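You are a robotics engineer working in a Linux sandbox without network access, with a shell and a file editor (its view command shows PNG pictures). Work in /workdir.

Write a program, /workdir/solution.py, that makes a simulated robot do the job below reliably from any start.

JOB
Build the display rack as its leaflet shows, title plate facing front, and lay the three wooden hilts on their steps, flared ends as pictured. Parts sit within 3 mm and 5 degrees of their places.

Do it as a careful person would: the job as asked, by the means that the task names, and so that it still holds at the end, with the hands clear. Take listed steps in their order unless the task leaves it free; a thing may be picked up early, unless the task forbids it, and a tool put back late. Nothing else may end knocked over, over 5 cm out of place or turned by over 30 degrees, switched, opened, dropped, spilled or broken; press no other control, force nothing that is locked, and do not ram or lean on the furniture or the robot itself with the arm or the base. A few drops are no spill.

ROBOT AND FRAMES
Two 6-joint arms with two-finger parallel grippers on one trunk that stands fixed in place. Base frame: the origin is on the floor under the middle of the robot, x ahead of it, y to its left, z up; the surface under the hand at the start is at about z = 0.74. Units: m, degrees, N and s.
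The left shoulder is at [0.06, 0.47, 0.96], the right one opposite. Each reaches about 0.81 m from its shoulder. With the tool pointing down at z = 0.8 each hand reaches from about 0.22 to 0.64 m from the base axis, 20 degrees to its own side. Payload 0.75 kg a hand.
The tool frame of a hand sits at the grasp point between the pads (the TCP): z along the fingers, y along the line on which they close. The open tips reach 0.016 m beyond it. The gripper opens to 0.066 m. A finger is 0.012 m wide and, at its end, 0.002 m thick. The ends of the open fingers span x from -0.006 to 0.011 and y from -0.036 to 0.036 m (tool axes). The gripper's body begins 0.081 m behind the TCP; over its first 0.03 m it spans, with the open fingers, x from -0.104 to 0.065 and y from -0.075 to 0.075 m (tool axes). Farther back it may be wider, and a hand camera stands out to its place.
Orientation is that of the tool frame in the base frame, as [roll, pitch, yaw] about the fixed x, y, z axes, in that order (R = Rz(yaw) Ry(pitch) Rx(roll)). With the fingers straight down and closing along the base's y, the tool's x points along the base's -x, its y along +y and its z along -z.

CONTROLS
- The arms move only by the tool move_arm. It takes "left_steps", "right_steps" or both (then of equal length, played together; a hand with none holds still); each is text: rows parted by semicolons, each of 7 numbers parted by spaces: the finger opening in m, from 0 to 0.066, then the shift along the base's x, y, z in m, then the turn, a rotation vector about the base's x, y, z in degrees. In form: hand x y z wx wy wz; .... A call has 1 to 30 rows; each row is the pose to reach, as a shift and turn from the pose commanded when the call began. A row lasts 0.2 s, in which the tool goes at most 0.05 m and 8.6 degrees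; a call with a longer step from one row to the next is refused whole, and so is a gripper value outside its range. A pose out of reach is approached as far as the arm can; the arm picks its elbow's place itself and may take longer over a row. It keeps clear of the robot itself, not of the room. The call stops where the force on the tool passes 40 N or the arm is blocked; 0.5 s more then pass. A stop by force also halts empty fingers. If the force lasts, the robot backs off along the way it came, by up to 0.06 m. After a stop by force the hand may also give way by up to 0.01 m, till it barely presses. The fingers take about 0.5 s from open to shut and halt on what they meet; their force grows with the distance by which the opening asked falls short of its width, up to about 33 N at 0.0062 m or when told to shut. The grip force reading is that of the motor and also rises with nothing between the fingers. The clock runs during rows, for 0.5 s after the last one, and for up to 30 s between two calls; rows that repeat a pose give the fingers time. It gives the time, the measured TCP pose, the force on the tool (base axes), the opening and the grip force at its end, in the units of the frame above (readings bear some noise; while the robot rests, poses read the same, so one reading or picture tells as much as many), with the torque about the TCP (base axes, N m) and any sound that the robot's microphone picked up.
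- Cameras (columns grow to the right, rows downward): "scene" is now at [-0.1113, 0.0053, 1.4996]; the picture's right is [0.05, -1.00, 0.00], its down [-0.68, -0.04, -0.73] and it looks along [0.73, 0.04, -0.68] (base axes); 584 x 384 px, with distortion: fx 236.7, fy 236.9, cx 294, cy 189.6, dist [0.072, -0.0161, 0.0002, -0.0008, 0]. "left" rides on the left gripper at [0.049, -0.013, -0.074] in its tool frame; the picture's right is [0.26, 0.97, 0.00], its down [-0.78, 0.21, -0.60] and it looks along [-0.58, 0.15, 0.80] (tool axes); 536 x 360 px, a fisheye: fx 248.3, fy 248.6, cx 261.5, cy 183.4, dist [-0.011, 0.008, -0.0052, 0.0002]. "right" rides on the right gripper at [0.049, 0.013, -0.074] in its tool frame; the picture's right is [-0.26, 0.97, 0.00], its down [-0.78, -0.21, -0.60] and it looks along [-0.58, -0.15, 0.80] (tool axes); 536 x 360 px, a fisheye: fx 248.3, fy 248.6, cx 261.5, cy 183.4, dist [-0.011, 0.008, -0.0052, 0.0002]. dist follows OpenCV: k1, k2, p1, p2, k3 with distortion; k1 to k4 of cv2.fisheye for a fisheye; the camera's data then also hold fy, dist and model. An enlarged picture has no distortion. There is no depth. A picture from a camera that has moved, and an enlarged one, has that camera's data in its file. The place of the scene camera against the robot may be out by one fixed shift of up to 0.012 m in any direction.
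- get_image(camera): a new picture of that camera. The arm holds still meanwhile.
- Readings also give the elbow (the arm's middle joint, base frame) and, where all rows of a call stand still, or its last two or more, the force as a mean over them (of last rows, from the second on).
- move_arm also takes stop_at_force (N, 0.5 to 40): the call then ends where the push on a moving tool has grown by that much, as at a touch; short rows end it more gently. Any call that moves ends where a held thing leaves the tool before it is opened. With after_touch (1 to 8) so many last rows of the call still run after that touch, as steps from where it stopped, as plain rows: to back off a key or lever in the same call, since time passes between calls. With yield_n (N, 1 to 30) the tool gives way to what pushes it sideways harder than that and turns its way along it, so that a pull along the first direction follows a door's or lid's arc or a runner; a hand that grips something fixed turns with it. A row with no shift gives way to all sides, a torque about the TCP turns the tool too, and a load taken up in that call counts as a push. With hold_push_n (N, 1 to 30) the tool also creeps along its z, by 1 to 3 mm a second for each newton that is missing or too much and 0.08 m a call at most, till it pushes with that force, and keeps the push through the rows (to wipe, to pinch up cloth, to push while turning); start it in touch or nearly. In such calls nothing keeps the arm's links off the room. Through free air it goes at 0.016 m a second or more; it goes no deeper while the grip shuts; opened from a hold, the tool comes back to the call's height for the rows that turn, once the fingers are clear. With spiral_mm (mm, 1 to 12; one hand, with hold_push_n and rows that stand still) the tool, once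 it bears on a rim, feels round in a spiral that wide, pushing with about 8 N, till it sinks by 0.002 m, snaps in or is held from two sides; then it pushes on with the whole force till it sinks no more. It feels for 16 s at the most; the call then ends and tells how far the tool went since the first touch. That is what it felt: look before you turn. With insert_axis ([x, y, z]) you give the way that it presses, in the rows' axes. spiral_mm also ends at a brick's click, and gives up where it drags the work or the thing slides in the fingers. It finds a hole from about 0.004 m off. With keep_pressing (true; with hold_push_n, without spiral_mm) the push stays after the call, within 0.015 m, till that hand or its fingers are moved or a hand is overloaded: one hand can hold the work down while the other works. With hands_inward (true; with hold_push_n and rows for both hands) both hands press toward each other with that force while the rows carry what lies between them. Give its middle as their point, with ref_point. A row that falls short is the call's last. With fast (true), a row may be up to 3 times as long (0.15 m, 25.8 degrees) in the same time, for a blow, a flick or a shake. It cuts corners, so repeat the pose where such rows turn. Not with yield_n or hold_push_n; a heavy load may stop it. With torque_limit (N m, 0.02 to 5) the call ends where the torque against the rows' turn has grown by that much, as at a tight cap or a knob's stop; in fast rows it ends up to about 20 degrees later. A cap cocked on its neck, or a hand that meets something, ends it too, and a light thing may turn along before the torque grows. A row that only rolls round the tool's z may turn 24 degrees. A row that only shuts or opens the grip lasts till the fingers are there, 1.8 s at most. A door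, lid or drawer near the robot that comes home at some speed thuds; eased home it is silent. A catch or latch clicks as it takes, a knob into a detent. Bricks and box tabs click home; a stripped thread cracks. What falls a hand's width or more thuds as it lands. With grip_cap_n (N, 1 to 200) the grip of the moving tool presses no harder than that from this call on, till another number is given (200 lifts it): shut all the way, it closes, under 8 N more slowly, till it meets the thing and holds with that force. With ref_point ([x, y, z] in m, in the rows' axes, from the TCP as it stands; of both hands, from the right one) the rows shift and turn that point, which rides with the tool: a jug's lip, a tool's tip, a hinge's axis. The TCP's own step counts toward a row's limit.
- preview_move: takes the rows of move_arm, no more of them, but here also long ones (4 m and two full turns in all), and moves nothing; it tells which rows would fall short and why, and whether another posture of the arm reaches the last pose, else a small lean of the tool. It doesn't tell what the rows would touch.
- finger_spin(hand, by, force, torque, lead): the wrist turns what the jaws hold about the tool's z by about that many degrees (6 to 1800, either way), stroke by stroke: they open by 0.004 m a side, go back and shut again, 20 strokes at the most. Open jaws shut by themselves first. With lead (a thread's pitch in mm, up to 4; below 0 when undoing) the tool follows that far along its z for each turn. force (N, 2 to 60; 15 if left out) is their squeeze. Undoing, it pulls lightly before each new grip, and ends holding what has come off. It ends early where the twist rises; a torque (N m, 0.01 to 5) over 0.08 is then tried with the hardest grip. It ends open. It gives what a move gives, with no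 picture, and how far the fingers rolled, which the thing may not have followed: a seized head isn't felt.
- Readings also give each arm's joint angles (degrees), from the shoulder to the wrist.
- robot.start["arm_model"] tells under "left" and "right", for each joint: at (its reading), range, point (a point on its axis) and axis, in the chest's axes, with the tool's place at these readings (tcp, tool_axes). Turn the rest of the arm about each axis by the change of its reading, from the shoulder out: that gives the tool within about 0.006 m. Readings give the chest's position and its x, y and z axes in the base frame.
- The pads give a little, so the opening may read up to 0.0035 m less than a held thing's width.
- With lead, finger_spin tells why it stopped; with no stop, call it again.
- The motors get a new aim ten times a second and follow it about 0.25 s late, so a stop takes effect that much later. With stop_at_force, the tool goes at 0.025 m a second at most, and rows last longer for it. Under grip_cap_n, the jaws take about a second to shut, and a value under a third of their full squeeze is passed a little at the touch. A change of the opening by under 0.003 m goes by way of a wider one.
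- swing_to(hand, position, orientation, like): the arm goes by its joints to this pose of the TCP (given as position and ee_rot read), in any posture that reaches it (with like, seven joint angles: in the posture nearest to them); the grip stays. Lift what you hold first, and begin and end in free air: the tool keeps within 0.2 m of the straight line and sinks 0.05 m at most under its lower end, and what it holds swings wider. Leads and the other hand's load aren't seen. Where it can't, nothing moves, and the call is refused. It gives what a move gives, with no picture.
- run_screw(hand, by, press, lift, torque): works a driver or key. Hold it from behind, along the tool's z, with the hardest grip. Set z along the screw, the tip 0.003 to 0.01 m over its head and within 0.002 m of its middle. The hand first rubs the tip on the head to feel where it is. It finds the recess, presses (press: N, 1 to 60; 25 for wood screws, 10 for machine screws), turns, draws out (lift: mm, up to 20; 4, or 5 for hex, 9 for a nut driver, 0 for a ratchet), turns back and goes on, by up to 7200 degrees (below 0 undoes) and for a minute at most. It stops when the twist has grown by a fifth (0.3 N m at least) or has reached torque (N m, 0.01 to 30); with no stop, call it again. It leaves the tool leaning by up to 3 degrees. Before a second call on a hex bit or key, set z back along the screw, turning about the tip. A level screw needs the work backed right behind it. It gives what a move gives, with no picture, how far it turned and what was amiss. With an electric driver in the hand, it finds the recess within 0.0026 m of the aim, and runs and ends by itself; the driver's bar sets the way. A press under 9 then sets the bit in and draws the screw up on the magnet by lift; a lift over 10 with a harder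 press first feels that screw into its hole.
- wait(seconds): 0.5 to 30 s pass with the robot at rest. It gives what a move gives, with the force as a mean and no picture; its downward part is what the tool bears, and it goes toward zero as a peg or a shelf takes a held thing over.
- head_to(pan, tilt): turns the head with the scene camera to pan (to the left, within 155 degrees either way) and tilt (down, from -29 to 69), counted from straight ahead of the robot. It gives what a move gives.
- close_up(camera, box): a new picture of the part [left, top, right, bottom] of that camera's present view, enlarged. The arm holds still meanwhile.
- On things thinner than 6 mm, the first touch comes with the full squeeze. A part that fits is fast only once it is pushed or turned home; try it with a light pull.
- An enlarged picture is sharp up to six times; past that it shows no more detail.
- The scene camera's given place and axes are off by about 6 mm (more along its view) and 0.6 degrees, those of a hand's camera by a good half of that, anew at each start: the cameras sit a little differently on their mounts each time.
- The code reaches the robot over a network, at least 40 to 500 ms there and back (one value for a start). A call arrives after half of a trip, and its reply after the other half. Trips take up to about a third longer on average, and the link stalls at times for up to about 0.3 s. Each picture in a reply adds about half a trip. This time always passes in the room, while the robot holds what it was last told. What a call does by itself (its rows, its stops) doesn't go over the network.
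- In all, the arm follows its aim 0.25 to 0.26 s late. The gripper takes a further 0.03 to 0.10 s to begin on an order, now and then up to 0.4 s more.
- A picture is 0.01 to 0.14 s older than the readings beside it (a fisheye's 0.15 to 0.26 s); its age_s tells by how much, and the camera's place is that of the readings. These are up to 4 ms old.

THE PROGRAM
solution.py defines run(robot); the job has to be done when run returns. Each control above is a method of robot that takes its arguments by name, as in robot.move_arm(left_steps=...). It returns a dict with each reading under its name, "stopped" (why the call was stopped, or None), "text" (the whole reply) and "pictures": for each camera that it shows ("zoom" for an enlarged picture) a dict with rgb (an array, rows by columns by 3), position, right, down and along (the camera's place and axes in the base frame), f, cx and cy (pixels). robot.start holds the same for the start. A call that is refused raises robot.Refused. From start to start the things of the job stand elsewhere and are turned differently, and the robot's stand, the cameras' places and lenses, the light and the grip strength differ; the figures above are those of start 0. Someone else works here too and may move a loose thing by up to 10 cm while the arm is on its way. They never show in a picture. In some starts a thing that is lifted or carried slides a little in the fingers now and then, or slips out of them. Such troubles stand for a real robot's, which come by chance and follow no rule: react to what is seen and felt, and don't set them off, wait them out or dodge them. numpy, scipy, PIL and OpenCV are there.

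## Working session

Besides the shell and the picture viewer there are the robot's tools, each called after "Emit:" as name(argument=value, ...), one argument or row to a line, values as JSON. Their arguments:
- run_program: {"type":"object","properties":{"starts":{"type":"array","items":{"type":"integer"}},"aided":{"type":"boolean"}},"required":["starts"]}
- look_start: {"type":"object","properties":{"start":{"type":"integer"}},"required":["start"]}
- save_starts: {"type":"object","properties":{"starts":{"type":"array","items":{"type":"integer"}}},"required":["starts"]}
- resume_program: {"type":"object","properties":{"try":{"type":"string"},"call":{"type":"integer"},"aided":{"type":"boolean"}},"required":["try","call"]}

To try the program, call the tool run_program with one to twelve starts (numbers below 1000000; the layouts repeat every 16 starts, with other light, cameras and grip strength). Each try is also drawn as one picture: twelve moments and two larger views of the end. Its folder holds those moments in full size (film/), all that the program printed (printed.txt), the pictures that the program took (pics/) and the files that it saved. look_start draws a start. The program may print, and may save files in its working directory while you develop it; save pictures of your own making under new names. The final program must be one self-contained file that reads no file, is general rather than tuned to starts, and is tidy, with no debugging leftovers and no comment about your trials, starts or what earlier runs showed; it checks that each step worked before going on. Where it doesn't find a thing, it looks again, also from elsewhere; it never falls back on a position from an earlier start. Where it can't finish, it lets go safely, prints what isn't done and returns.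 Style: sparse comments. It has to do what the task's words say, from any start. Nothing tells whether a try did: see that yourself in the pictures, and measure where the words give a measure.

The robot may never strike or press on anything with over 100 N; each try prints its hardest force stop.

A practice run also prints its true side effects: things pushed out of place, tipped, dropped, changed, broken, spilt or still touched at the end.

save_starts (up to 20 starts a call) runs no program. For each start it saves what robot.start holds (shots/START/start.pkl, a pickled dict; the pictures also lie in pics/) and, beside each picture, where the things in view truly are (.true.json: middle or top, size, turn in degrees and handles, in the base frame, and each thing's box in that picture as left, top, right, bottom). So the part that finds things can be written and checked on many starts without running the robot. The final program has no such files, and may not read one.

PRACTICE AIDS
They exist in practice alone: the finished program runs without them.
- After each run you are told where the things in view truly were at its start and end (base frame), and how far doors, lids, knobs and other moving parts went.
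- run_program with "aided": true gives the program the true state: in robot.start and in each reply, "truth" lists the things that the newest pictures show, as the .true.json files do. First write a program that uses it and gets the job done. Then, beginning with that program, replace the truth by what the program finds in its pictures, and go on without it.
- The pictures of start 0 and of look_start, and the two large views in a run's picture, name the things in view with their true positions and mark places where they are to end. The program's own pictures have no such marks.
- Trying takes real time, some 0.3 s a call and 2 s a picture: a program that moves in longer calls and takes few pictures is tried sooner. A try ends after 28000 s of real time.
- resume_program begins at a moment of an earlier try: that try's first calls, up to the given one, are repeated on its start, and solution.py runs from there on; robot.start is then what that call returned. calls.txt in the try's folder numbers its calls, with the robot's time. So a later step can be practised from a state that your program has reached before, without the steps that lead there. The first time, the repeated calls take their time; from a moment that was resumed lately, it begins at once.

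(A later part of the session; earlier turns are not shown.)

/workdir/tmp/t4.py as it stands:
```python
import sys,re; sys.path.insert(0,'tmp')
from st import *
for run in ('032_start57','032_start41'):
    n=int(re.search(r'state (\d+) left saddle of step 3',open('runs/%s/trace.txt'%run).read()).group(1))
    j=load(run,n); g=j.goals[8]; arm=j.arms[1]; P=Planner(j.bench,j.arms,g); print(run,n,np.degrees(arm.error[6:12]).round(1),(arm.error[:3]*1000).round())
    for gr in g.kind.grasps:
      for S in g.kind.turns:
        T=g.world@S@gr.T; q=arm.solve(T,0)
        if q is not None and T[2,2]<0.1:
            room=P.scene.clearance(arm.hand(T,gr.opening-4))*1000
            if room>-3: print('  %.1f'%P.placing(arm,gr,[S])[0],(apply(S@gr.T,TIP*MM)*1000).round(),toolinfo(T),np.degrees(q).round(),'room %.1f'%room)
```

```bash
cd /workdir; (SMOKE=1 ./py tmp/sim.py 0 > tmp/smoke0.txt 2>&1 &); (./py tmp/t4.py > tmp/t4.txt 2>&1 &); cat src/i_job.py | sed -n 1,330p
```

```text
# ---------------------------------------------------------------- the job

STILL = spread([0.45, 0.3, 0.45], [0.6, 0.9, 0.6])
SNUG = spread([1.5, 0.5, 1.5], [1.2, 3, 1.2])
SLID = spread([6, 0.6, 6], [2, 13, 2])


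class Job:
    def __init__(self, robot):
        self.robot, self.bench = robot, Bench(robot)
        self.arms = {}
        for side in SIDES:
            Arm(robot, side, self.arms)
        self.goals = leaflet(self.bench.kinds, self.bench.plinth)

    # -- getting about

    def obstacles(self, arm):
        other = self.arms[-arm.side]
        return self.bench.obstacles([arm.held], other.body(other.q))

    def go(self, arm, T, opening=None):
        q = arm.solve(T, margin=0.0)
        if q is None:
            raise Trouble("the %s arm doesn't reach that far" % arm.name)
        arm.follow(arm.route(q, self.obstacles(arm), opening), opening=opening)

    def park(self, arm):
        if not arm.resting:
            arm.follow(arm.route(arm.rest, self.obstacles(arm)))

    def move_by(self, arm, *shifts, **options):
        """Takes the first of these shifts that the arm can make."""
        for shift in shifts:
            T = shifted(arm.tool.world, shift)
            if arm.line(T) is not None:
                return arm.glide(T, **options)

    def stand_off(self, arm, T, opening):
        """A pose behind a grasp from which the hand can look before it is near anything."""
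        obstacles, poses = self.obstacles(arm), [backed(T, mm) for mm in (BACK_OFF, 60, 80, 100, 30)]
        poses = [P for P in poses if arm.line(P, T) is not None] or [T]
        return max(poses, key=lambda P: obstacles.clearance(arm.hand(P, opening), 15 * MM))

    def withdraw(self, arm):
        back = -arm.tool.world[:3, 2]
        self.move_by(arm, back * BACK_OFF * MM, back * 25 * MM, 30 * MM * EZ, touching=True)

    # -- seeing

    def silhouette(self, *arms):
        return [Frame(T, shape=shape, grow=2 * MM) for arm in arms
                for T, shape in arm.hand(arm.tool.world, arm.width) + arm.limbs(arm.q)]

    def locate(self, arm, view, landmarks):
        """Fits a hand's camera to things that stand still."""
        doubt = arm.doubt
        view.bystanders = arm.fingers + self.silhouette(self.arms[-arm.side])
        for arm.doubt in (doubt, 9 * doubt):
            arm.predict()
            fit = Fit([view], landmarks, self.bench.blockers, [arm.camera])
            if np.sqrt(np.diag(arm.expected)[:3].max()) * view.f[0] > 0.37:
                fit.search()
            quality, count = fit.refine().quality()
            if quality > 0.45:
                return True
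            if count < 150:
                break
        arm.doubt = doubt
        arm.predict()
        return False

    def look(self, arm, parts=(), goal=None):
        """Fits the cameras and the parts within their priors. At a goal the head and the idle hand look too."""
        bench, other, views, free, located = self.bench, self.arms[-arm.side], [], list(parts), []
        landmarks = [t for t in bench.things if t not in parts]
        if goal:
            views.append(bench.close_up(goal.focus, self.silhouette(*self.arms.values())))
            free += [bench.head] + goal.expect_hosts()
        if goal and other.resting:
            view = other.picture(goal.focus)
            if self.locate(other, view, landmarks):
                views, located = views + [view], [other]
        views.insert(0, arm.picture(goal.focus if goal and arm.resting else None))
        located += [arm] * self.locate(arm, views[0], landmarks)
        for part in parts:
            Fit(views, [part], bench.blockers, [part]).search(3, 800)
        fit = Fit(views, bench.things, bench.blockers, [a.camera for a in located] + free).refine()
        for a in located:
            a.learn()
        for view in views:
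            bench.balance([view])
        for part in parts:
            part.rate(fit)
        return fit

    def look_at_held(self, arm, goal=None):
        start = arm.held.T
        self.refit(arm, self.look(arm, [arm.expect_held(STILL, start)], goal), start)

    def refit(self, arm, fit, start):
        """Takes the part to sit in the fingers as it did, unless another pose fits clearly better."""
        part = arm.held
        best = part.merit, part.T
        for sigma, doubt, enough, count, least in ((SNUG, 0.03, 0.72, 800, 0), (SLID, 0.06, 0.6, 3000, 35)):
            if best[0] < enough and fit.quality(part)[1] >= least:
                arm.expect_held(sigma, start)
                part.rate(Fit(fit.views, [part], self.bench.blockers, [part]).search(4, count).refine())
                best = (part.merit, part.T) if part.merit > best[0] + doubt else best
        part.merit, part.T = best

    def stand_back(self):
        for arm in self.arms.values():
            self.park(arm)

    def inspect(self, goal, part):
        """Looks at a part near its seat with the hands out of the way."""
        self.stand_back()
        self.look(self.arms[1], [part.loosen(spread(3, 3))], goal)

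    def survey(self, kinds):
        self.stand_back()
        views = self.bench.photograph(self.silhouette(*self.arms.values()))
        self.bench.hunt(kinds, views)
        return views

    def get_bearings(self):
        for arm in self.arms.values():
            arm.follow([arm.rest])
        base = self.bench.find_kit()
        for arm in self.arms.values():
            arm.base = base
            arm.place(arm.q)
        self.survey(self.bench.kinds)
        for arm in self.arms.values():
            arm.overlook(np.array([10, -40 * arm.side, 80]) * MM)
            for x, y, yaw, tilt in ((-0.12, 0.2, 0, 5), (-0.06, 0.26, 80, 20), (-0.1, 0.13, -80, -20)):
                T = pose([x, y * arm.side, 0.2], rot(EZ, yaw * arm.side) @ rot(EY, -tilt) @ DOWN)
                if arm.solve(T) is not None:
                    self.go(arm, T)
                    view = self.look(arm).views[0]
                    if arm.mount_quality < 0.85:
                        arm.calibrate(view)
            self.park(arm)

    def search(self, goal):
        """Looks for parts: from the head, also in the seat into which one may have fallen, then with the hands."""
        bench, kind = self.bench, goal.kind
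        views = self.survey([kind])
        bench.adopt([bench.examine(kind, goal.world, views, FALLEN)], 0.55)
        for area in (kind.last_seen[:2] + [[-0.12], [0.12]], AREA):
            if not bench.loose(kind):
                bench.hunt([kind], views, area, thorough=True, enough=0.55)
        spots = grid((-0.26, -0.5), (0.24, 0.52), 0.17)
        for spot in sorted(spots, key=lambda p: np.linalg.norm(p[:2] - kind.last_seen[:2])):
            if bench.loose(kind):
                return
            for arm in sorted(self.arms.values(), key=lambda a: -a.side * spot[1]):
                T = self.vantage(arm, spot)
                if T is not None:
                    self.park(self.arms[-arm.side])
                    self.go(arm, T, WIDEST)
                    bench.hunt([kind], self.look(arm).views, spot[:2] + [[-0.11], [0.11]], thorough=True, enough=0.55)
                    break
        if not bench.loose(kind):
            raise Trouble("no %s is to be found" % kind.name)

    def vantage(self, arm, spot, distance=0.25):
        """A pose of the tool from which the camera looks down on the spot."""
        options, obstacles = [], self.obstacles(arm)
        for yaw, lean in itertools.product(range(0, 360, 30), (-40, -20, 0, 20)):
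            R = rot(EZ, yaw) @ rot(EX, 180 + lean)
            T = pose(spot, R) @ pose(-distance * unit([0, -0.25, 1])) @ arm.tool.T
            options.append((0.3 * strain(arm, T) + ((lean + 14) / 25) ** 2, T))

        def exact(low, T, _):
            return (low if obstacles.clearance(arm.body(arm.solve(T, margin=0.02), WIDEST)) > 25 * MM else NEVER), T

        return cheapest(options, exact)[1]

    def sight(self, arm, part):
        """Whether a loose part still lies as it did. If not, the view is searched for it."""
        bench, before = self.bench, part.world
        views = self.look(arm, [part.loosen(spread(2.5, 2.5))]).views
        if part.merit < 0.6:
            bench.parts.remove(part)
            again = bench.examine(part.kind, before, views, TUMBLED)
            if again.merit > part.merit + 0.04:
                part.T, part.merit = again.T, again.merit
            count, reach = len(bench.parts), 0.015 if part.merit > 0.48 else 0.12
            bench.hunt([part.kind], views, part.centre[:2] + [[-reach], [reach]], True, max(0.55, part.merit + 0.07))
            if any(p.near(part, part.kind.radius) for p in bench.parts[count:]):
                return False
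            if part.merit < 0.45 or not bench.missing(part.kind):
                bench.forget([part])
                return False
            bench.parts.append(part)
        distance, turn = gap(before @ pose(part.kind.centre), part.world @ pose(part.kind.centre))
        return distance < 8 * MM and turn < 10

    # -- taking and giving

    def approach(self, arm, part, grasp):
        """Gets onto the line of the grasp, goes nearer along it and looks again."""
        T = part.world @ grasp.T
        x, y, z = apply(inv(T), arm.tool.world[:3, 3]) / MM
        if np.hypot(x, y) > 4:
            arm.glide(backed(T, max(-z, 20)))
        arm.glide(backed(T, 20))
        self.look(arm, [part.loosen(spread(0.8, 0.7))])
        if part.merit < 0.3:
            self.miss(arm, part, grasp)

    def miss(self, arm, part, grasp):
        part.misses.append(grasp.T)
        arm.grip(grasp.opening)
        self.withdraw(arm)
        raise Trouble("the %s wasn't caught" % part.name)

    def close_on(self, arm, part, grasp):
        for back in (9, 3, 0):
            arm.glide(backed(part.world @ grasp.T, back), rest=back == 0)
        T = part.world @ grasp.T
        if gap(arm.tool.world, T)[0] > 1.5 * MM:
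            arm.inch(arm.tool.world[:3, 3], [T[:3, 3]], T[:3, 2])
        arm.grip(0)
        if not max(EMPTY, 0.85 * grasp.square.width - 2) < arm.width < grasp.width + 1.4:
            self.miss(arm, part, grasp)
        grasp = grasp.square if arm.width < grasp.square.width + 1.4 else grasp
        between_fingers = inv(arm.tool.world) @ T
        part.parent, part.T = arm.camera, arm.tool.T @ pose(between_fingers[:3, 3] * [1, 0, 1]) @ inv(grasp.T)
        arm.held = part

    def pick(self, arm, part, grasp, goal):
        engaged = goal.engaged(part)
        self.park(self.arms[-arm.side])
        self.go(arm, self.stand_off(arm, part.world @ grasp.T, grasp.opening), grasp.opening)
        if not self.sight(arm, part):
            part.kind.last_seen = part.centre
            return
        self.approach(arm, part, grasp)
        self.close_on(arm, part, grasp)
        if not engaged:
            self.move_by(arm, 22 * MM * EZ, 12 * MM * EZ, speed=0.25, touching=True)
            self.move_by(arm, 50 * MM * EZ, 25 * MM * EZ)
        self.look_at_held(arm, goal if engaged else None)

    def rake(self, arm, part, ends):
        """Draws a part nearer that no grasp gets at, to be found anew."""
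        centre = part.centre
        self.park(self.arms[-arm.side])
        self.go(arm, shifted(backed(ends[0], 40), 30 * MM * EZ), 30)
        if self.sight(arm, part):
            first, last = (shifted(T, (part.centre - centre) * [1, 1, 0]) for T in ends)
            arm.glide(shifted(first @ at(0, 7, 0), 20 * MM * EZ), opening=0)
            self.look(arm)
            feeling = [blend(first, last, 0.04 * k) @ at(0, y, 0) for k, y in enumerate((7, -7, 7))]
            for T in feeling + [last]:
                arm.glide(shifted(T, -5 * MM * EZ), 0.15, touching=True)
            arm.glide(shifted(last, 50 * MM * EZ), touching=True)
            arm.grip(30)
            self.bench.lose(part)

    def let_go(self, arm, by=10):
        part, arm.held = arm.held, None
        if part.parent is arm.camera:
            part.attach(None)
        arm.relax()
        arm.grip(min(arm.width + by, WIDEST))
        self.withdraw(arm)

    def hand_over(self, giver, X, grasp):
        taker, part = self.arms[-giver.side], giver.held
        self.park(taker)
        self.go(giver, giver.tool_for(X))
        self.look_at_held(giver)
        self.go(taker, self.stand_off(taker, part.world @ grasp.T, grasp.opening), grasp.opening)
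        start = part.T
        fit = self.look(taker, [part.loosen(spread(1, 0.7))])
        if part.merit < 0.4:
            self.refit(giver, fit, start)
        if gap(start, part.T)[1] > 8:
            return
        self.approach(taker, part, grasp)
        self.close_on(taker, part, grasp)
        self.let_go(giver, 14)
        self.park(giver)
        self.look_at_held(taker)

    def put_down(self, arm, goal):
        """Lays what the hand holds on a free spot, turned much as it is needed, to be found and taken anew."""
        part, kind, obstacles = arm.held, arm.held.kind, self.obstacles(arm)
        shoulder, options = apply(arm.base, arm.chain.shoulder), []
        ahead = arm.tool.world[:3, 2]
        downs = [max(((part.world @ S)[:3, :3] @ unit(d) for S in kind.turns), key=(ahead - 0.3 * EZ).dot)
                 for d in kind.downs[:2]]
        for down, lean, yaw in itertools.product(downs, (0, 0.3, 3), range(0, 360, 30)):
            R = align(down + lean * ahead, -EZ) @ part.world[:3, :3]
            rest = kind.resting(rot(EZ, yaw + np.degrees(np.arctan2(R[0, 1], R[1, 1]))) @ R)
            turn = min(gap(rest @ S, goal.world)[1] for S in kind.turns) / 30 + 50 * lean
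            if apply(arm.tool_for(rest), arm.tool.shape.points)[:, 2].min() < 0:
                continue
            for spot in grid((-0.14, -0.39), (0.29, 0.37), 0.04):
                X = shifted(rest, spot + 3 * MM * EZ)
                far = (np.linalg.norm((spot - shoulder)[:2]) - 0.44) / 0.08
                body = [(shifted(X, 7 * MM * EZ), kind.shape)]
                if abs(far) < 3 and obstacles.clearance(body, 5 * MM, 4 * MM) > 4 * MM:
                    effort = sum(strain(arm, arm.tool_for(shifted(X, up * EZ))) for up in (0, 0.05))
                    options.append((turn + far ** 2 + effort, X))

        def exact(cost, X, _):
            body = arm.hand(arm.tool_for(X), arm.width + 10) + [(shifted(X, 7 * MM * EZ), part.shape)]
            return cost + 3 * tight(obstacles, body), X

        X = cheapest(options, exact, most=300)[1]
        if X is not None:
            self.go(arm, arm.tool_for(shifted(X, 0.05 * EZ)))
            arm.glide(arm.tool_for(shifted(X, -3 * MM * EZ)), 0.25, touching=True)
        self.let_go(arm)
        self.bench.lose(part)

    # -- setting in

    def slant(self, arm, goal):
        """A sideways drift for the approach that keeps the big joints turning one way and the part clear."""
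        q, obstacles = arm.solve(arm.tool_for(goal.before(0)), margin=0.0), self.obstacles(arm)
        if q is None:
            raise Trouble("the %s arm doesn't reach the place" % arm.name)
```

```bash
cd /workdir; cat src/i_job.py | sed -n 330,625p
```

```text
            raise Trouble("the %s arm doesn't reach the place" % arm.name)
        rates = np.linalg.inv(arm.motion(q, apply(goal.before(0), goal.nose)))[:3, :3]

        def worth(u):
            margin = np.abs(rates @ (goal.way - u)) / np.linalg.norm(np.cross(rates, goal.way), axis=1)
            X = goal.before(14, 14 * MM * u)
            room = obstacles.clearance([(X, goal.kind.shape)] + arm.hand(arm.tool_for(X), arm.width), 5 * MM)
            return min(margin.min(), 0.2) + 0.08 * room / MM

        return max((0.22 * rot(goal.way, a) @ EX for a in range(0, 360, 30)), key=worth)

    def stir(self, arm, goal, due):
        ring = [goal.across(60 * k) * goal.catch * (0.4 + k / 14) for k in range(13)]
        moves = [goal.before(0, r) @ inv(goal.before(0)) for r in ring]
        arm.stir(apply(arm.held.world, goal.nose), due, goal.way, moves)

    def enter(self, arm, goal, bias):
        """Brings the nose into the hole, stirring it where it bears on the rim."""
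        part, way = arm.held, goal.way
        u = self.slant(arm, goal) * goal.leaves
        for attempt in range(9):
            aim = bias + goal.across(137.5 * attempt) * 0.75 * np.sqrt(max(attempt - 1, 0))

            def stop(mm):
                return goal.before(mm, (aim + u * max(mm - 1, 0)) * MM)

            def lag():
                return (due - apply(part.world, goal.nose)) @ way / MM

            arm.glide(arm.tool_for(stop(goal.lead_in)), touching=True)
            arm.glide(arm.tool_for(stop(7.5)), 0.15, rest=1, touching=not goal.leaves)
            self.look_at_held(arm, goal)
            if part.merit < 0.35:
                raise Trouble("the %s can't be seen in the fingers" % part.name)
            nose = apply(part.world, goal.nose)
            if gap(part.world, stop(7.5))[1] > goal.skew:
                continue
            for stage in ([4.5], [2]):
                targets = [apply(stop(mm), goal.nose) for mm in stage]
                due = arm.inch(nose, targets if goal.leaves else [nose + way * (way @ (targets[0] - nose))], way)
                nose = due + 0.55 * (apply(part.world, goal.nose) - due)
            if np.linalg.norm(np.cross(nose - targets[0], way)) > goal.catch:
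                continue
            aside = (nose - targets[0]) * (not goal.leaves)
            for stage in goal.probes:
                nose = due = arm.inch(nose, [apply(stop(mm), goal.nose) + aside for mm in stage], way)
                if lag() > goal.give:
                    self.stir(arm, goal, due)
                if lag() > goal.give:
                    break
            else:
                return
        raise Trouble("the %s doesn't go in" % part.name)

    def press_home(self, arm, goal):
        for push, near in ((4, 1.5), (6, 2), (8, 3)):
            shift = goal.way * (goal.error(arm.held.world)[0] + push) * MM
            due = apply(arm.held.world, goal.nose) + shift
            self.move_by(arm, shift, speed=0.1, touching=True)
            if push > 4:
                self.stir(arm, goal, due)
            arm.relax()
            self.look_at_held(arm, goal)
            short = goal.error(arm.held.world)[0]
            if short < near:
                return short > -3
        return False

    def slide_home(self, arm, goal):
        """Keeps the fingers on the line through the windows. Where the rail binds, it eases off and tries higher."""
        part, way, binds, fresh = arm.held, goal.way, 0, 0
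        for _ in range(30):
            if fresh <= 0 or goal.error(part.world)[0] < 8:
                self.look_at_held(arm, goal)
                fresh = 3
            short = goal.error(part.world)[0]
            if abs(short) < goal.tolerance:
                return True
            local = apply(inv(part.world), apply(arm.tool.world, TIP * MM)) * EX
            held, line = apply(part.world, local), apply(goal.world, local) - way * short * MM
            step = way * np.clip(short, -12, 12) * MM
            target = held + 0.6 * (line + EZ * (0, 2, -1, 3.5)[binds] * MM - held)
            due = arm.inch(held, [target + step * s for s in (0.5, 1)], way)
            fresh -= 1
            if (due - apply(part.world, local)) @ unit(step) > 4 * MM:
                binds, fresh = binds + 1, 0
                arm.relax()
                self.move_by(arm, -3 * MM * unit(step), speed=0.15, touching=True)
                if binds > 3:
                    break
        raise Trouble("the rail binds")

    def push_home(self, goal, part):
        """Pushes the rail along with shut fingertips: held fast, it would bind between the two windows."""
        sign, extra = np.sign(goal.short(part)), 0.0
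        way = goal.way * sign

        def end():
            return goal.ends(part)[int(sign < 0)]

        def touching(point):
            return pose(point - R @ tip, R)

        arm, R, tip = Planner(self.bench, self.arms, goal).prod(end(), way, abs(goal.short(part)))
        self.park(self.arms[-arm.side])
        self.go(arm, touching(end() - 20 * MM * way), 0)
        self.look(arm, [part.loosen(spread(1, 0.5))], goal)
        arm.glide(touching(end() - 6 * MM * way))
        self.look(arm, [part.loosen(spread(1, 0.5))], goal)
        for _ in range(18):
            rest = sign * goal.short(part)
            if rest < 0.5 * MM or goal.stage([part]) is not goal:
                break
            step = min(rest - 2.5 * MM, 12 * MM) if rest > 5 * MM else rest - 0.2 * MM
            target = end() + way * (step + extra)
            arm.glide(touching(target - 2 * MM * way), 0.12, touching=True)
            if rest < 5 * MM:
                for share in (0.6, 1):
                    point = apply(arm.tool.world, tip)
                    arm.inch(point, [point + share * way * (way @ (target - point))], way)
            reached = apply(arm.tool.world, tip)
            part.T = shifted(part.T, way * max(way @ (reached - end()) - extra, 0))
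            arm.glide(touching(reached - 5 * MM * way), 0.15, touching=True)
            self.look(arm, [part.loosen(spread([0.5, 2, 0.5], 0.4))], goal)
            extra = np.clip(way @ (reached - end()), -2 * MM, 3 * MM)
        self.withdraw(arm)
        arm.grip(30)

    def insert(self, arm, goal):
        part, bias = arm.held, np.zeros(3)
        for _ in range(3):
            if goal.error(part.world)[0] > goal.depth - 3:
                self.enter(arm, goal, bias)
            if (self.press_home if goal.firm else self.slide_home)(arm, goal):
                return
            # A long tenon that leans has one end in its slot and the other on the rim.
            lean = np.cross(goal.way, logr(part.world[:3, :3] @ goal.world[:3, :3].T))
            bias = bias + unit(lean) * (part.kind.radius > 0.04 and np.linalg.norm(lean) > 0.05)
            arm.glide(arm.tool_for(goal.before(8)), touching=True)
        raise Trouble("the %s jams" % part.name)

    def lay(self, arm, goal):
        """Centres the hilt and lowers it till it all but lies in its saddles: under a push it would slide along."""
        part = arm.held
        for attempt in range(10):
            if not attempt or gap(part.world, goal.world)[1] > goal.skew:
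                arm.glide(arm.tool_for(goal.before(0)), 0.3, rest=1, touching=True)
            else:
                arm.inch(part.world[:3, 3], [goal.before(2 - goal.depth)[:3, 3]], goal.way)
            self.look_at_held(arm, goal)
            short, aside = goal.error(part.world)
            if short < 3 and (np.abs(aside) < [2, 0.9, 1]).all():
                return
        if short > 6:
            raise Trouble("the %s doesn't come down on its saddles" % part.name)

    def set_in(self, arm, goal):
        part = arm.held
        if not goal.engaged(part):
            high = arm.tool_for(goal.before(35))
            self.go(arm, high if arm.solve(high) is not None else arm.tool_for(goal.before(20)))
            self.look_at_held(arm, goal)
        (self.lay if isinstance(goal, Cradle) else self.insert)(arm, goal)
        self.let_go(arm)
        self.look(arm, [part.loosen(spread(1.2, 1.2))], goal)

    # -- the steps

    def advance(self, goal):
        """Does what comes next for this goal."""
        arm, parts = next((a for a in self.arms.values() if a.held), None), self.bench.loose(goal.kind)
        if isinstance(goal, Tie):
            part = parts[0]
            self.let_go(arm) if arm else self.push_home(goal, part)
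        elif arm is None:
            return self.fetch(goal, parts)
        else:
            part = arm.held
            if not goal.engaged(part) and not self.ready(arm, goal):
                return
            self.park(self.arms[-arm.side])
            self.set_in(arm, goal)
        if part.merit < 0.4:
            self.inspect(goal, part)
        if isinstance(goal, Title) and goal.met(part, 0):
            self.stand_back()
            goal.read(part, self.bench.close_up(goal.focus, []))
        self.judge(goal, part)

    def fetch(self, goal, parts):
        planner = Planner(self.bench, self.arms, goal)
        plan = planner.fetch(parts) or planner.snatch(parts)
        if plan is None:
            plan = planner.rake(parts)
            if plan is None:
                self.bench.forget(parts)
                raise Trouble("no hand gets at the %s" % goal.kind.name)
            return self.rake(*plan)
        self.pick(*plan, goal)
        arm, part, grasp = plan
        if arm.held and grasp.square is not grasp and (arm.width > grasp.square.width + 1.4 or part.merit < 0.55):
            self.put_down(arm, goal)

    def judge(self, goal, part, slack=0.0):
        if part.merit < 0.4:
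            self.bench.lose(part)
        elif goal.met(part, slack):
            goal.book(part)

    def ready(self, arm, goal):
        """Whether the grasp will do for the goal. If not, the part changes hands or is laid down."""
        part, planner = arm.held, Planner(self.bench, self.arms, goal)
        grasp = Grasp(inv(part.world) @ arm.tool.world, arm.width + 1)
        plan = planner.onward(arm, grasp, 1)[1]
        plan = planner.onward(arm, grasp, 2)[1] if plan is None else plan
        if plan is None:
            self.put_down(arm, goal)
        elif isinstance(plan, tuple):
            self.hand_over(arm, *plan)
        else:
            part.T = part.T @ inv(plan)
            return True

    def recover(self, goal, give_up):
        """Forgets a part that has slipped out. Giving up, the hand parts with what it holds."""
        for arm in self.arms.values():
            if arm.held and arm.width < EMPTY:
                self.bench.lose(arm.held)
                arm.held = None
                arm.grip(30)
            if arm.held and give_up:
                self.let_go(arm) if goal.engaged(arm.held) else self.put_down(arm, goal)

    def achieve(self, goal):
        troubles, shaken, known = 0, False, 1
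        for _ in range(25):
            try:
                if shaken:
                    self.recover(goal, troubles % 2 == 0)
                    shaken = False
                    if isinstance(goal, Hole) and troubles % 2 == 0:
                        self.review(goal.host)
                if len(self.bench.loose(goal.kind)) < known:
                    self.search(goal)
                parts = self.bench.loose(goal.kind)
                known = len(parts)
                self.advance(goal.stage(parts))
                if goal.part:
                    return
            except Trouble as trouble:
                print("%s: %s" % (goal.name, trouble))
                troubles, shaken = troubles + 1, True
                if troubles > 6 or goal.host.part is None:
                    break
        raise Trouble("the %s isn't in place" % goal.name)

    def work(self):
        self.get_bearings()
        for goal in self.goals:
            self.achieve(goal)
        for goal in self.goals:
            if isinstance(goal, Cradle):
                self.review(goal)

    def review(self, goal):
        """Sees that a part is still in its place, and puts it back if it isn't."""
        part = goal.reopen()
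        self.inspect(goal, part)
        self.judge(goal, part, 0.7)
        if not goal.part:
            self.achieve(goal)

    def retire(self):
        """Lays down whatever is still held and takes the hands away."""
        for goal in [g for g in self.goals if g.part is None][:1] * 2:
            with contextlib.suppress(Trouble):
                self.recover(goal, True)
        for arm in self.arms.values():
            with contextlib.suppress(Trouble):
                if arm.held:
                    self.let_go(arm)
                self.park(arm)


def run(robot):
    job = Job(robot)
    try:
        job.work()
        print("The rack is built.")
    except (Trouble, robot.Refused, ValueError, LookupError, cv2.error) as trouble:
        print("Stopped: %s. Not done: %s." % (trouble, ", ".join(g.name for g in job.goals if g.part is None)))
    job.retire()
```

```bash
cd /workdir; cat src/h_plan.py
```

```text
# ---------------------------------------------------------------- the leaflet's steps

class Goal:
    """A seat on a host. The nose, a point of the part, goes in first and so many mm deep."""

    way, firm, leaves, uprights = -EZ, True, True, ()
    probes, give, skew, catch, lead_in, play = ([0.2, -2, -4.5],), 2.8, 1.5, 1.5 * MM, 15, spread(0.3, 0.25)

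    def __init__(self, name, kind, host, seat, depth, nose=(0, 0, 0)):
        self.name, self.kind, self.host, self.seat = name, kind, host, seat
        self.depth, self.nose, self.part = depth, np.array(nose) * MM, None

    @property
    def world(self):
        return self.host.part.world @ self.seat

    @property
    def hosts(self):
        return [self.host.part] + [u.part for u in self.host.uprights]

    @property
    def focus(self):
        return apply(self.before(0), self.nose)

    def stage(self, parts):
        return self

    def expect_hosts(self):
        return [host.expect(host.play) for host in self.hosts]

    def bars(self, T):
        """Whether a tool that ends up there would have had to pass through something."""
        return False

    def book(self, part):
        self.part, part.placed, part.play = part, True, self.play
        part.attach(self.host.part)

    def reopen(self):
        part, self.part = self.part, None
        part.placed = False
        part.attach(None)
        return part

    def before(self, mm, aside=0.0):
        """The part's pose with its nose that far short of the hole."""
        return shifted(self.world, aside - self.way * (self.depth + mm) * MM)

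    def across(self, degrees):
        return rot(self.way, degrees) @ unit(np.cross(self.way, np.cross(EX, self.way)))

    def error(self, T):
        """How far the nose is short of its seat and how far aside, in mm."""
        d = (apply(T, self.nose) - apply(self.world, self.nose)) / MM
        return -d @ self.way, d - self.way * (d @ self.way)

    def name_sides(self, part, turns=None):
        """Of the poses that look the same, gives the part the one nearest to the seat."""
        part.T = part.T @ min(turns or self.kind.turns, key=lambda S: gap(part.world @ S, self.world)[1])

    def engaged(self, part):
        T = min((part.world @ S for S in self.kind.turns), key=lambda T: gap(T, self.world)[1])
        short, aside = self.error(T)
        return -4 < short < self.depth - 3 and np.linalg.norm(aside) < 3 and gap(T, self.world)[1] < 12

    def met(self, part, slack):
        distance = np.linalg.norm(part.centre - apply(self.world, self.kind.centre))
        return distance < (2.3 + slack) * MM and between(part.world[:3, 2], self.world[:3, 2]) < 4


class Hole(Goal):
    """A peg's place in the rail. The rail slides, and its ends and holes look much alike a little farther on."""

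    def expect_hosts(self):
        rail, tie = self.host.part, self.host
        short = tie.short(rail)
        rail.T = shifted(rail.T, tie.way * (short - np.clip(short, -MM, MM)))
        return super().expect_hosts()


class Title(Goal):
    """The plate's slot. Only the lettering tells which way round the plate is."""

    flips = [at(0, 0, 15) @ pose(R=rot(axis, 180)) @ at(0, 0, -15) for axis in (EX, EY, EZ)]
    guessed = None

    def stage(self, parts):
        if parts[0] is not self.guessed:
            self.guessed = parts[0]
            self.name_sides(parts[0], self.flips + self.kind.turns)
        return self

    def read(self, part, view):
        """Turns the plate's pose round unless the lettering is in the upper half of the side in view."""
        def lettered(z):
            P = np.array([np.linspace((-1.5, -26, z + d), (-1.5, 26, z + d), 45) for d in (-1.5, 0, 1.5)]) * MM
            line = np.log(lookup(view.image, view.project(apply(part.world, P))).mean((0, 2)) + 5)
            return np.median(np.abs(np.diff(line))) > 0.04

        if not lettered(19.5):
            part.T = part.T @ self.flips[0 if lettered(11) else 2]

    def met(self, part, slack):
        return super().met(part, slack) and part.world[0, 0] > 0


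class Cradle(Goal):
    """A hilt's place in two saddles, which leave it free only along its length."""

    def met(self, part, slack):
        return super().met(part, slack) and abs(self.error(part.world)[1][1]) < 1.6 + slack


class Window(Goal):
    """The rail, balanced in the right window. The push rocks the upright, so it binds less if it dips."""

    firm, give, catch, tolerance, dip = False, 1.9, 1.8 * MM, 2, 2
    y, face, probes = -68, -SLOT_Y - 9.5, ([0.2, -2, -4], [-6.5], [-9], [-12])

    def __init__(self, kind, base, uprights):
        super().__init__("rail", kind, base, at(0, self.y, 0, 90), self.y + 116 - self.face, (116, 0, 0))
        self.uprights = uprights

    @property
    def hosts(self):
        return [u.part for u in self.uprights]

    @property
    def windows(self):
        return [apply(host.world, np.array([WINDOW_X, 0, WINDOW_Z]) * MM) for host in self.hosts]

    @property
    def way(self):
        a, b = self.windows
        return rot(EX, -self.dip) @ unit(b - a)

    @property
    def world(self):
        a, way = self.windows[0], self.way
        middle = np.mean([apply(host.world, WINDOW_X * MM * EX) for host in self.hosts], axis=0)
        return pose(a + way * (middle - a)[1], align(EY, way)) @ self.seat

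    def bars(self, T):
        return apply(T, TIP * MM)[1] > self.windows[0][1] - 22 * MM

    def ends(self, part):
        return sorted(apply(part.world, np.outer(SIDES, self.nose)), key=lambda p: p[1])

    def threads(self, part, window, slack):
        """Whether the rail's nose is past the rim of this window."""
        a, b = self.ends(part)
        return a[1] < window[1] < b[1] + 6.5 * MM and np.linalg.norm(np.cross(window - a, unit(b - a))) < slack

    def engaged(self, part):
        return self.threads(part, self.windows[0], 12 * MM)

    def met(self, part, slack):
        return False


class Bridge(Window):
    """The rail with its nose in the left window. On the way there it swivels in the right one."""

    leaves, lead_in, tolerance, dip = False, 10, 3.5, 0
    y, face, probes = -46.5, SLOT_Y - 9.5, Window.probes[:3]

    def before(self, mm, aside=0.0):
        T, pivot = super().before(mm), self.windows[0]
        reach = apply(T, self.nose) - pivot
        return pose(pivot, align(reach, reach + aside)) @ pose(-pivot) @ T


class Tie(Bridge):
    """The rail, centred in both windows."""

    y, play = 0, spread([1.5, 0.3, 0.3], 0.25)

    def stage(self, parts):
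        if not self.engaged(parts[0]) or parts[0].centre[1] < -0.085:
            return Window(self.kind, self.host, self.uprights)
        if not self.threads(parts[0], self.windows[1], 3.5 * MM):
            return Bridge(self.kind, self.host, self.uprights)
        return self

    def short(self, part):
        return (self.world[:3, 3] - part.centre) @ self.way

    def met(self, part, slack):
        return self.stage([part]) is self and abs(self.short(part)) < (0.7 + slack) * MM

    def book(self, part):
        self.name_sides(part)
        super().book(part)


def leaflet(kinds, plinth):
    upright, rail, peg, saddle, plate, *hilts = kinds
    names = {-1: "right", 1: "left"}
    base = Goal("plinth", None, None, None, 0)
    base.part = plinth
    uprights = [Goal(names[j] + " upright", upright, base, at(UPRIGHT_X, j * SLOT_Y, PLINTH_TOP), 15, (0, 0, -15))
                for j in SIDES]
    for goal in uprights:
        goal.play = spread(0.3, [1.2, 0.2, 0.2])
    tie = Tie(rail, base, uprights)
    pegs = [Hole(names[j] + " peg", peg, tie, at(j * RAIL_HOLE, 0, 6.8 - 20.2), 20.2) for j in SIDES]
    saddles = [Goal("%s saddle of step %d" % (names[j], 3 - k), saddle, host, at(x, 0, z), 10.3, (0, 0, -10.3))
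               for j, host in zip(SIDES, uprights) for k, (x, z) in enumerate(STEPS[::-1])]
    title = Title("title plate", plate, base, at(PLATE_X, 0, PLINTH_TOP - PLATE_DEPTH), PLATE_DEPTH)
    laid = [Cradle(kind.name, kind, base, at(HILT_X + x, 0, PLINTH_TOP + z + HILT_REST) @ pose(R=rot(EX, 90)), 9)
            for kind, (x, z) in zip(hilts, STEPS)]
    return uprights + [tie] + pegs + saddles + [title] + laid


# ---------------------------------------------------------------- choosing arms and grasps

HANDOVER, NEVER = 2.5, np.inf
BACK_OFF = 45.0


def tight(obstacles, placed, error=3):
    room = obstacles.clearance(placed, 10 * MM, -0.6 * MM) / MM
    return (error / (room + 1)) ** 2 if room > -0.6 else NEVER


def strain(arm, T):
    """The cost of a posture: a stretched arm and a straight wrist are hard to steer."""
    q = arm.solve(T, margin=0.02)
    if q is None:
        return NEVER
    limits = np.minimum(q - arm.chain.low, arm.chain.high - q)
    return (0.5 / max(q[2] - 0.2, 0.05)) ** 2 + (0.3 / max(q[4], 0.05)) ** 2 + 3 * np.exp(-limits.min() / 0.08)


def cheapest(options, exact, bound=NEVER, most=40):
    """Of pairs of a lower bound and an item, the one whose exact cost is least."""
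    best = (bound, None)
    for low, item in sorted(options, key=lambda o: o[0])[:most]:
        if low >= best[0]:
            break
        cost, result = exact(low, item, best[0])
        if cost < best[0]:
            best = (cost, result)
    return best if best[1] is not None else (NEVER, None)


class Planner:
    """Finds the way of a part to one goal: a first grasp, then as many hand-overs as it takes."""

    def __init__(self, bench, arms, goal):
        self.bench, self.arms, self.goal, self.kind = bench, arms, goal, goal.kind
        self.held = [p for p in bench.loose(goal.kind) if p.parent is not None]
        self.scene = bench.obstacles(self.held + [p for p in bench.loose(goal.kind) if goal.engaged(p)])
        self.known = {}

    def remembered(self, key, work):
            self.known[key] = work()

    def crowding(self, arm, obstacles, T, grasp):
        q = arm.solve(T, margin=0.02)
        cost = tight(obstacles, arm.hand(T, grasp.opening - 4) + arm.limbs(q))
        coming = arm.hand(backed(T, 20), grasp.opening) + [(backed(T, 40), arm.tool.shape)]
        return cost + (0.3 * tight(obstacles, coming) if cost < NEVER else 0)

    def placing(self, arm, grasp, turns=None):
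        """The cost of setting the part in with this grasp, and which of its like turns to use."""
        goal, seat, high = self.goal, self.goal.world, self.goal.before(16)
        options = []
        for S in turns or self.kind.turns:
            T = seat @ S @ grasp.T
            eye = T @ arm.mount
            sight = apply(inv(eye), apply(seat, goal.nose))
            in_view = (np.abs(sight[:2]) < sight[2] * np.array([1.1, 0.65])).all()
            cost = strain(arm, T) if in_view and not goal.bars(T) else NEVER
            if cost < NEVER:
                cost = max(cost, strain(arm, high @ S @ grasp.T)) + 0.1 * strain(arm, backed(T, 30))
                cost += 1.5 * (1 - abs(eye[:3, :3] @ unit(sight) @ goal.way)) ** 2 + (np.linalg.norm(sight) / 0.16) ** 2
                options.append((grasp.cost + cost + 3 * max(eye[2, 2] + 0.3, 0), S))

        def exact(low, S, _):
            cost = self.crowding(arm, self.scene, seat @ S @ grasp.T, grasp)
            if cost < NEVER:
                cost = max([cost] + [tight(self.scene, arm.hand(X @ S @ grasp.T, grasp.width)) for X in (seat, high)])
            return low + cost, S

        return cheapest([o for o in options if o[0] < NEVER], exact, most=12)

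    def onward(self, arm, grasp, passes, bound=NEVER):
        """The cost from here on, and either the turn for the goal or the hand-over that comes next."""
        direct = self.remembered((arm, grasp), lambda: self.placing(arm, grasp))
        if passes == 0 or min(direct[0], bound) < HANDOVER + 1:
            return direct
        taker, mine = self.arms[-arm.side], grasp.T
        options = []
        for other in self.kind.grasps:
            rest = self.onward(taker, other, 0)[0] if passes == 1 else HANDOVER + 1 + other.cost
            for S in self.kind.turns[::1 + len(self.kind.turns) // 12] if rest < NEVER else ():
                T = S @ other.T
                apart = np.linalg.norm(apply(T, TIP * MM) - apply(mine, TIP * MM))
                opposed = between(T[:3, 2], mine[:3, 2])
                if apart > 9 * MM and (opposed > 55 or apart > 0.1):
                    cost = HANDOVER + rest + ((opposed - 105) / 90) ** 2 + sum(p.repeats(T) for p in self.held)
                    options.append((cost, (other, S, rest)))
        holding = Obstacles(solids_of(arm.hand(mine, grasp.width)))
        leaving = Obstacles(holding.solids + solids_of(grasp.open_fingers(0, 12, 25)))

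        def exact(low, item, best):
            other, S, rest = item
            turned = other.turned(S)
            cost = low + tight(leaving, taker.hand(turned.T, other.width), 6.5)
            if cost < best:
                cost += tight(holding, turned.open_fingers(0, 12), 4)
            if cost < best and passes > 1:
                cost += self.remembered((taker, other, 1), lambda: self.onward(taker, other, 1))[0] - rest
            if cost >= best:
                return NEVER, None
            more, X = self.meeting(arm, grasp, taker, turned)
            return cost + more, (X, turned)

        handed = cheapest(options, exact, min(direct[0], bound), most=250 if passes == 1 else 60)
        return min(direct, handed, key=lambda plan: plan[0])

    def meeting(self, giver, grasp, taker, other):
        """Where in the air the part can change hands."""
        a, b = grasp.T, other.T
        across = unit(apply(a, [0, 0, -0.2]) - apply(b, [0, 0, -0.2])) * giver.side
        middle = (a[:3, 3] + b[:3, 3]) / 2
        front = apply(giver.base, [0.37, 0, 0])
        place = np.array([min(front[0], -0.02), front[1], 0.13 + self.kind.radius * 0.6])
        options, hands = [], ((giver, a), (taker, b))
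        for roll, yaw in itertools.product(range(0, 360, 20), (-25, 0, 25)):
            R = rot(EZ, yaw) @ rot(EY, roll) @ align(across, EY)
            X = pose(place - R @ middle, R)
            eyes = (X @ a @ giver.mount)[2, 2], (X @ b @ taker.mount)[2, 2]
            if max(eyes) < 0.3:
                cost = strain(giver, X @ a)
                cost += strain(taker, X @ b) if cost < NEVER else 0
                if cost < NEVER and all(strain(arm, backed(X @ T, BACK_OFF)) < NEVER for arm, T in hands):
                    options.append((0.5 * cost + sum(max(e + 0.5, 0) for e in eyes), X))

        def exact(low, X, _):
            bodies = [arm.hand(X @ T, 40) + arm.limbs(arm.solve(X @ T, margin=0.02)) for arm, T in hands]
            clear = self.scene.clearance(bodies[0] + bodies[1] + [(X, self.kind.shape)], 25 * MM, 20 * MM) > 20 * MM
            clear = clear and Obstacles(solids_of(bodies[0][2:])).clearance(bodies[1][3:], 25 * MM, 20 * MM) > 20 * MM
            return (low if clear else NEVER), X

        return cheapest(options, exact, most=8)

    def fetch(self, parts):
        """The arm, the part and the grasp to begin with, or None."""
        options = []
        for part in parts:
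            engaged, around = self.goal.engaged(part), self.bench.obstacles([part])
            if engaged:
                self.goal.name_sides(part)
            awkward = 3.0 * (len(parts) > 1 and part.world[2, 2] < 0.9) + 20 * engaged
            for arm, grasp in itertools.product(self.arms.values(), self.kind.grasps):
                picks = []
                for S in self.kind.turns:
                    T = part.world @ S @ grasp.T
                    cost = strain(arm, T) if T[2, 2] < 0.1 else NEVER
                    if cost < NEVER:
                        cost += 0.2 * strain(arm, backed(T, BACK_OFF)) + 3 * max((T @ arm.mount)[2, 2] + 0.3, 0)
                        cost += 0.2 * strain(arm, self.goal.world @ S @ grasp.T if engaged else shifted(T, 0.04 * EZ))
                        picks.append((0.6 * cost + part.repeats(S @ grasp.T), S))

                def exact(low, S, _):
                    return low + self.crowding(arm, around, part.world @ S @ grasp.T, grasp), S

                for cost, S in [cheapest([p], exact) for p in picks] if engaged else [cheapest(picks, exact, most=8)]:
                    if cost < NEVER:
                        options.append((cost - awkward, arm, part, grasp, S, engaged))

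        best = (NEVER, None)
        for passes in range(3):
            def total(_, option, bound):
                cost, arm, _, grasp, S, engaged = option
                rest = self.placing(arm, grasp, [S]) if engaged else self.onward(arm, grasp, passes, bound - cost)
                return cost + rest[0], option

            bounded = [(o[0] + (HANDOVER + 1 + 0.5 * o[3].cost / max(passes, 1)) * passes, o) for o in options]
            best = min(best, cheapest(bounded, total, best[0], most=(2000, 25, 6)[passes]), key=lambda plan: plan[0])
        last_resort = min((o for o in options if not o[5]), key=lambda o: o[0] + o[3].cost, default=None)
        if not (best[1] or last_resort):
            return None
        _, arm, part, grasp, S, _ = best[1] or last_resort
        return arm, part, grasp.turned(S)

    def snatch(self, parts):
        """The same with a grasp that is askew, which reaches farther."""
        options, angles = [], ((30, 38, 45, 52, 60), range(-56, 57, 8), (0, 180))
        for part, S, (point, axis, width, depth, cost) in itertools.product(parts, self.kind.turns, self.kind.pinches):
            X, back = part.world @ S, inv(part.world)
            place, axis = apply(X, np.array(point) * MM), X[:3, :3] @ axis
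            for arm, tilt, swing, roll in itertools.product(self.arms.values(), *angles) if abs(axis[2]) < 0.13 else ():
                x, y, _ = place - apply(arm.base, arm.chain.shoulder)
                R = rot(EZ, np.degrees(np.arctan2(y, x)) + swing) @ rot(EY, -tilt) @ DOWN @ rot(EZ, roll)
                T, turn = pinching(place, R, depth), align(R[:, 1], axis * np.sign(axis @ R[:, 1]))
                if angle(turn) < 50:
                    low = cost + strain(arm, T) + (angle(turn) / 20) ** 2 + 3 * max((T @ arm.mount)[2, 2] + 0.3, 0)
                    square = Grasp(back @ pinching(place, turn @ R, depth), width)
                    options.append((low + part.repeats(back @ T), (arm, part, T, square)))

        def exact(low, option, _):
            arm, part, T, square = option
            own = Obstacles(solids_of([(part.world, part.shape)]))
            for width in np.arange(square.width + 2, WIDEST - 7, 2):
                grasp = Grasp(inv(part.world) @ T, width, square=square)
                if own.clearance(fingers_at(T, width) + fingers_at(backed(T, 12), grasp.opening), MM, 0) > 0:
                    cost = (width - square.width) / 4 + self.crowding(arm, self.bench.obstacles([part]), T, grasp)
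                    return low + cost, (arm, part, grasp)
            return NEVER, None

        return cheapest(options, exact, most=400)[1]

    def rake(self, parts):
        """An arm, a part and the poses between which shut fingertips on top of it draw it nearer, or None."""
        options, angles = [], (range(6, 56, 2), range(-40, 41, 20), (0, 180))
        for part, arm, S in itertools.product(parts, self.arms.values(), self.kind.turns[:2]):
            place = apply(part.world @ S, self.kind.notch)
            place[2] = apply(part.world, part.shape.points)[:, 2].max()
            facing = align(EX, (place - apply(arm.base, arm.chain.shoulder)) * [1, 1, 0])
            for tilt, veer, roll in itertools.product(*angles):
                R = facing @ rot(EZ, veer)
                ends = [pinching(place + mm * MM * R[:, 0], R @ rot(EY, -lean) @ DOWN @ rot(EZ, roll), 0)
                        for mm, lean in ((5, tilt), (-65, 0.72 * tilt))]
                cost = sum(strain(arm, shifted(T, -5 * MM * EZ)) for T in ends)
                options.append((cost + (tilt / 15) ** 2 + (veer / 20) ** 2, (arm, part, ends)))

        def exact(low, option, _):
            arm, part, ends = option
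            hands = [piece for s in np.linspace(0, 1, 6) for piece in arm.hand(blend(*ends, s), 0)]
            return low + 3 * tight(self.bench.obstacles([part]), hands), option

        return cheapest(options, exact, most=200)[1]

    def prod(self, end, way, travel):
        """An arm, the turn of its tool and the corner of its shut fingertips with which to push this point along."""
        corners, options = np.array([(x, y, TIP[2]) for x in (7.9, -1.8) for y in (-1.8, 1.8)]) * MM, []
        angles = (35, 50, 65), (-30, 0, 30), range(0, 360, 30)
        for arm, tilt, swing, roll in itertools.product(self.arms.values(), *angles):
            R = align(EZ, rot(EZ, swing) @ rot(np.cross(way, EZ), tilt) @ -EZ) @ rot(EZ, roll)
            tip = max(corners, key=lambda p: R @ p @ way)
            poses = [pose(end + way * s - R @ tip, R) for s in (-0.02, travel)]
            cost = max(strain(arm, T) for T in poses) + 3 * max((poses[0] @ arm.mount)[2, 2] + 0.5, 0)
            options.append((cost + (swing / 60) ** 2 + max(arm.side * way[1], 0), (arm, R, tip, poses)))

        def exact(low, option, _):
            arm, R, tip, poses = option
            return low + sum(self.crowding(arm, self.scene, T, Grasp(T, -8)) for T in poses), (arm, R, tip)

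        found = cheapest([o for o in options if o[0] < NEVER], exact)[1]
        if found is None:
            raise Trouble("no hand gets at the end of the %s" % self.kind.name)
        return found
```

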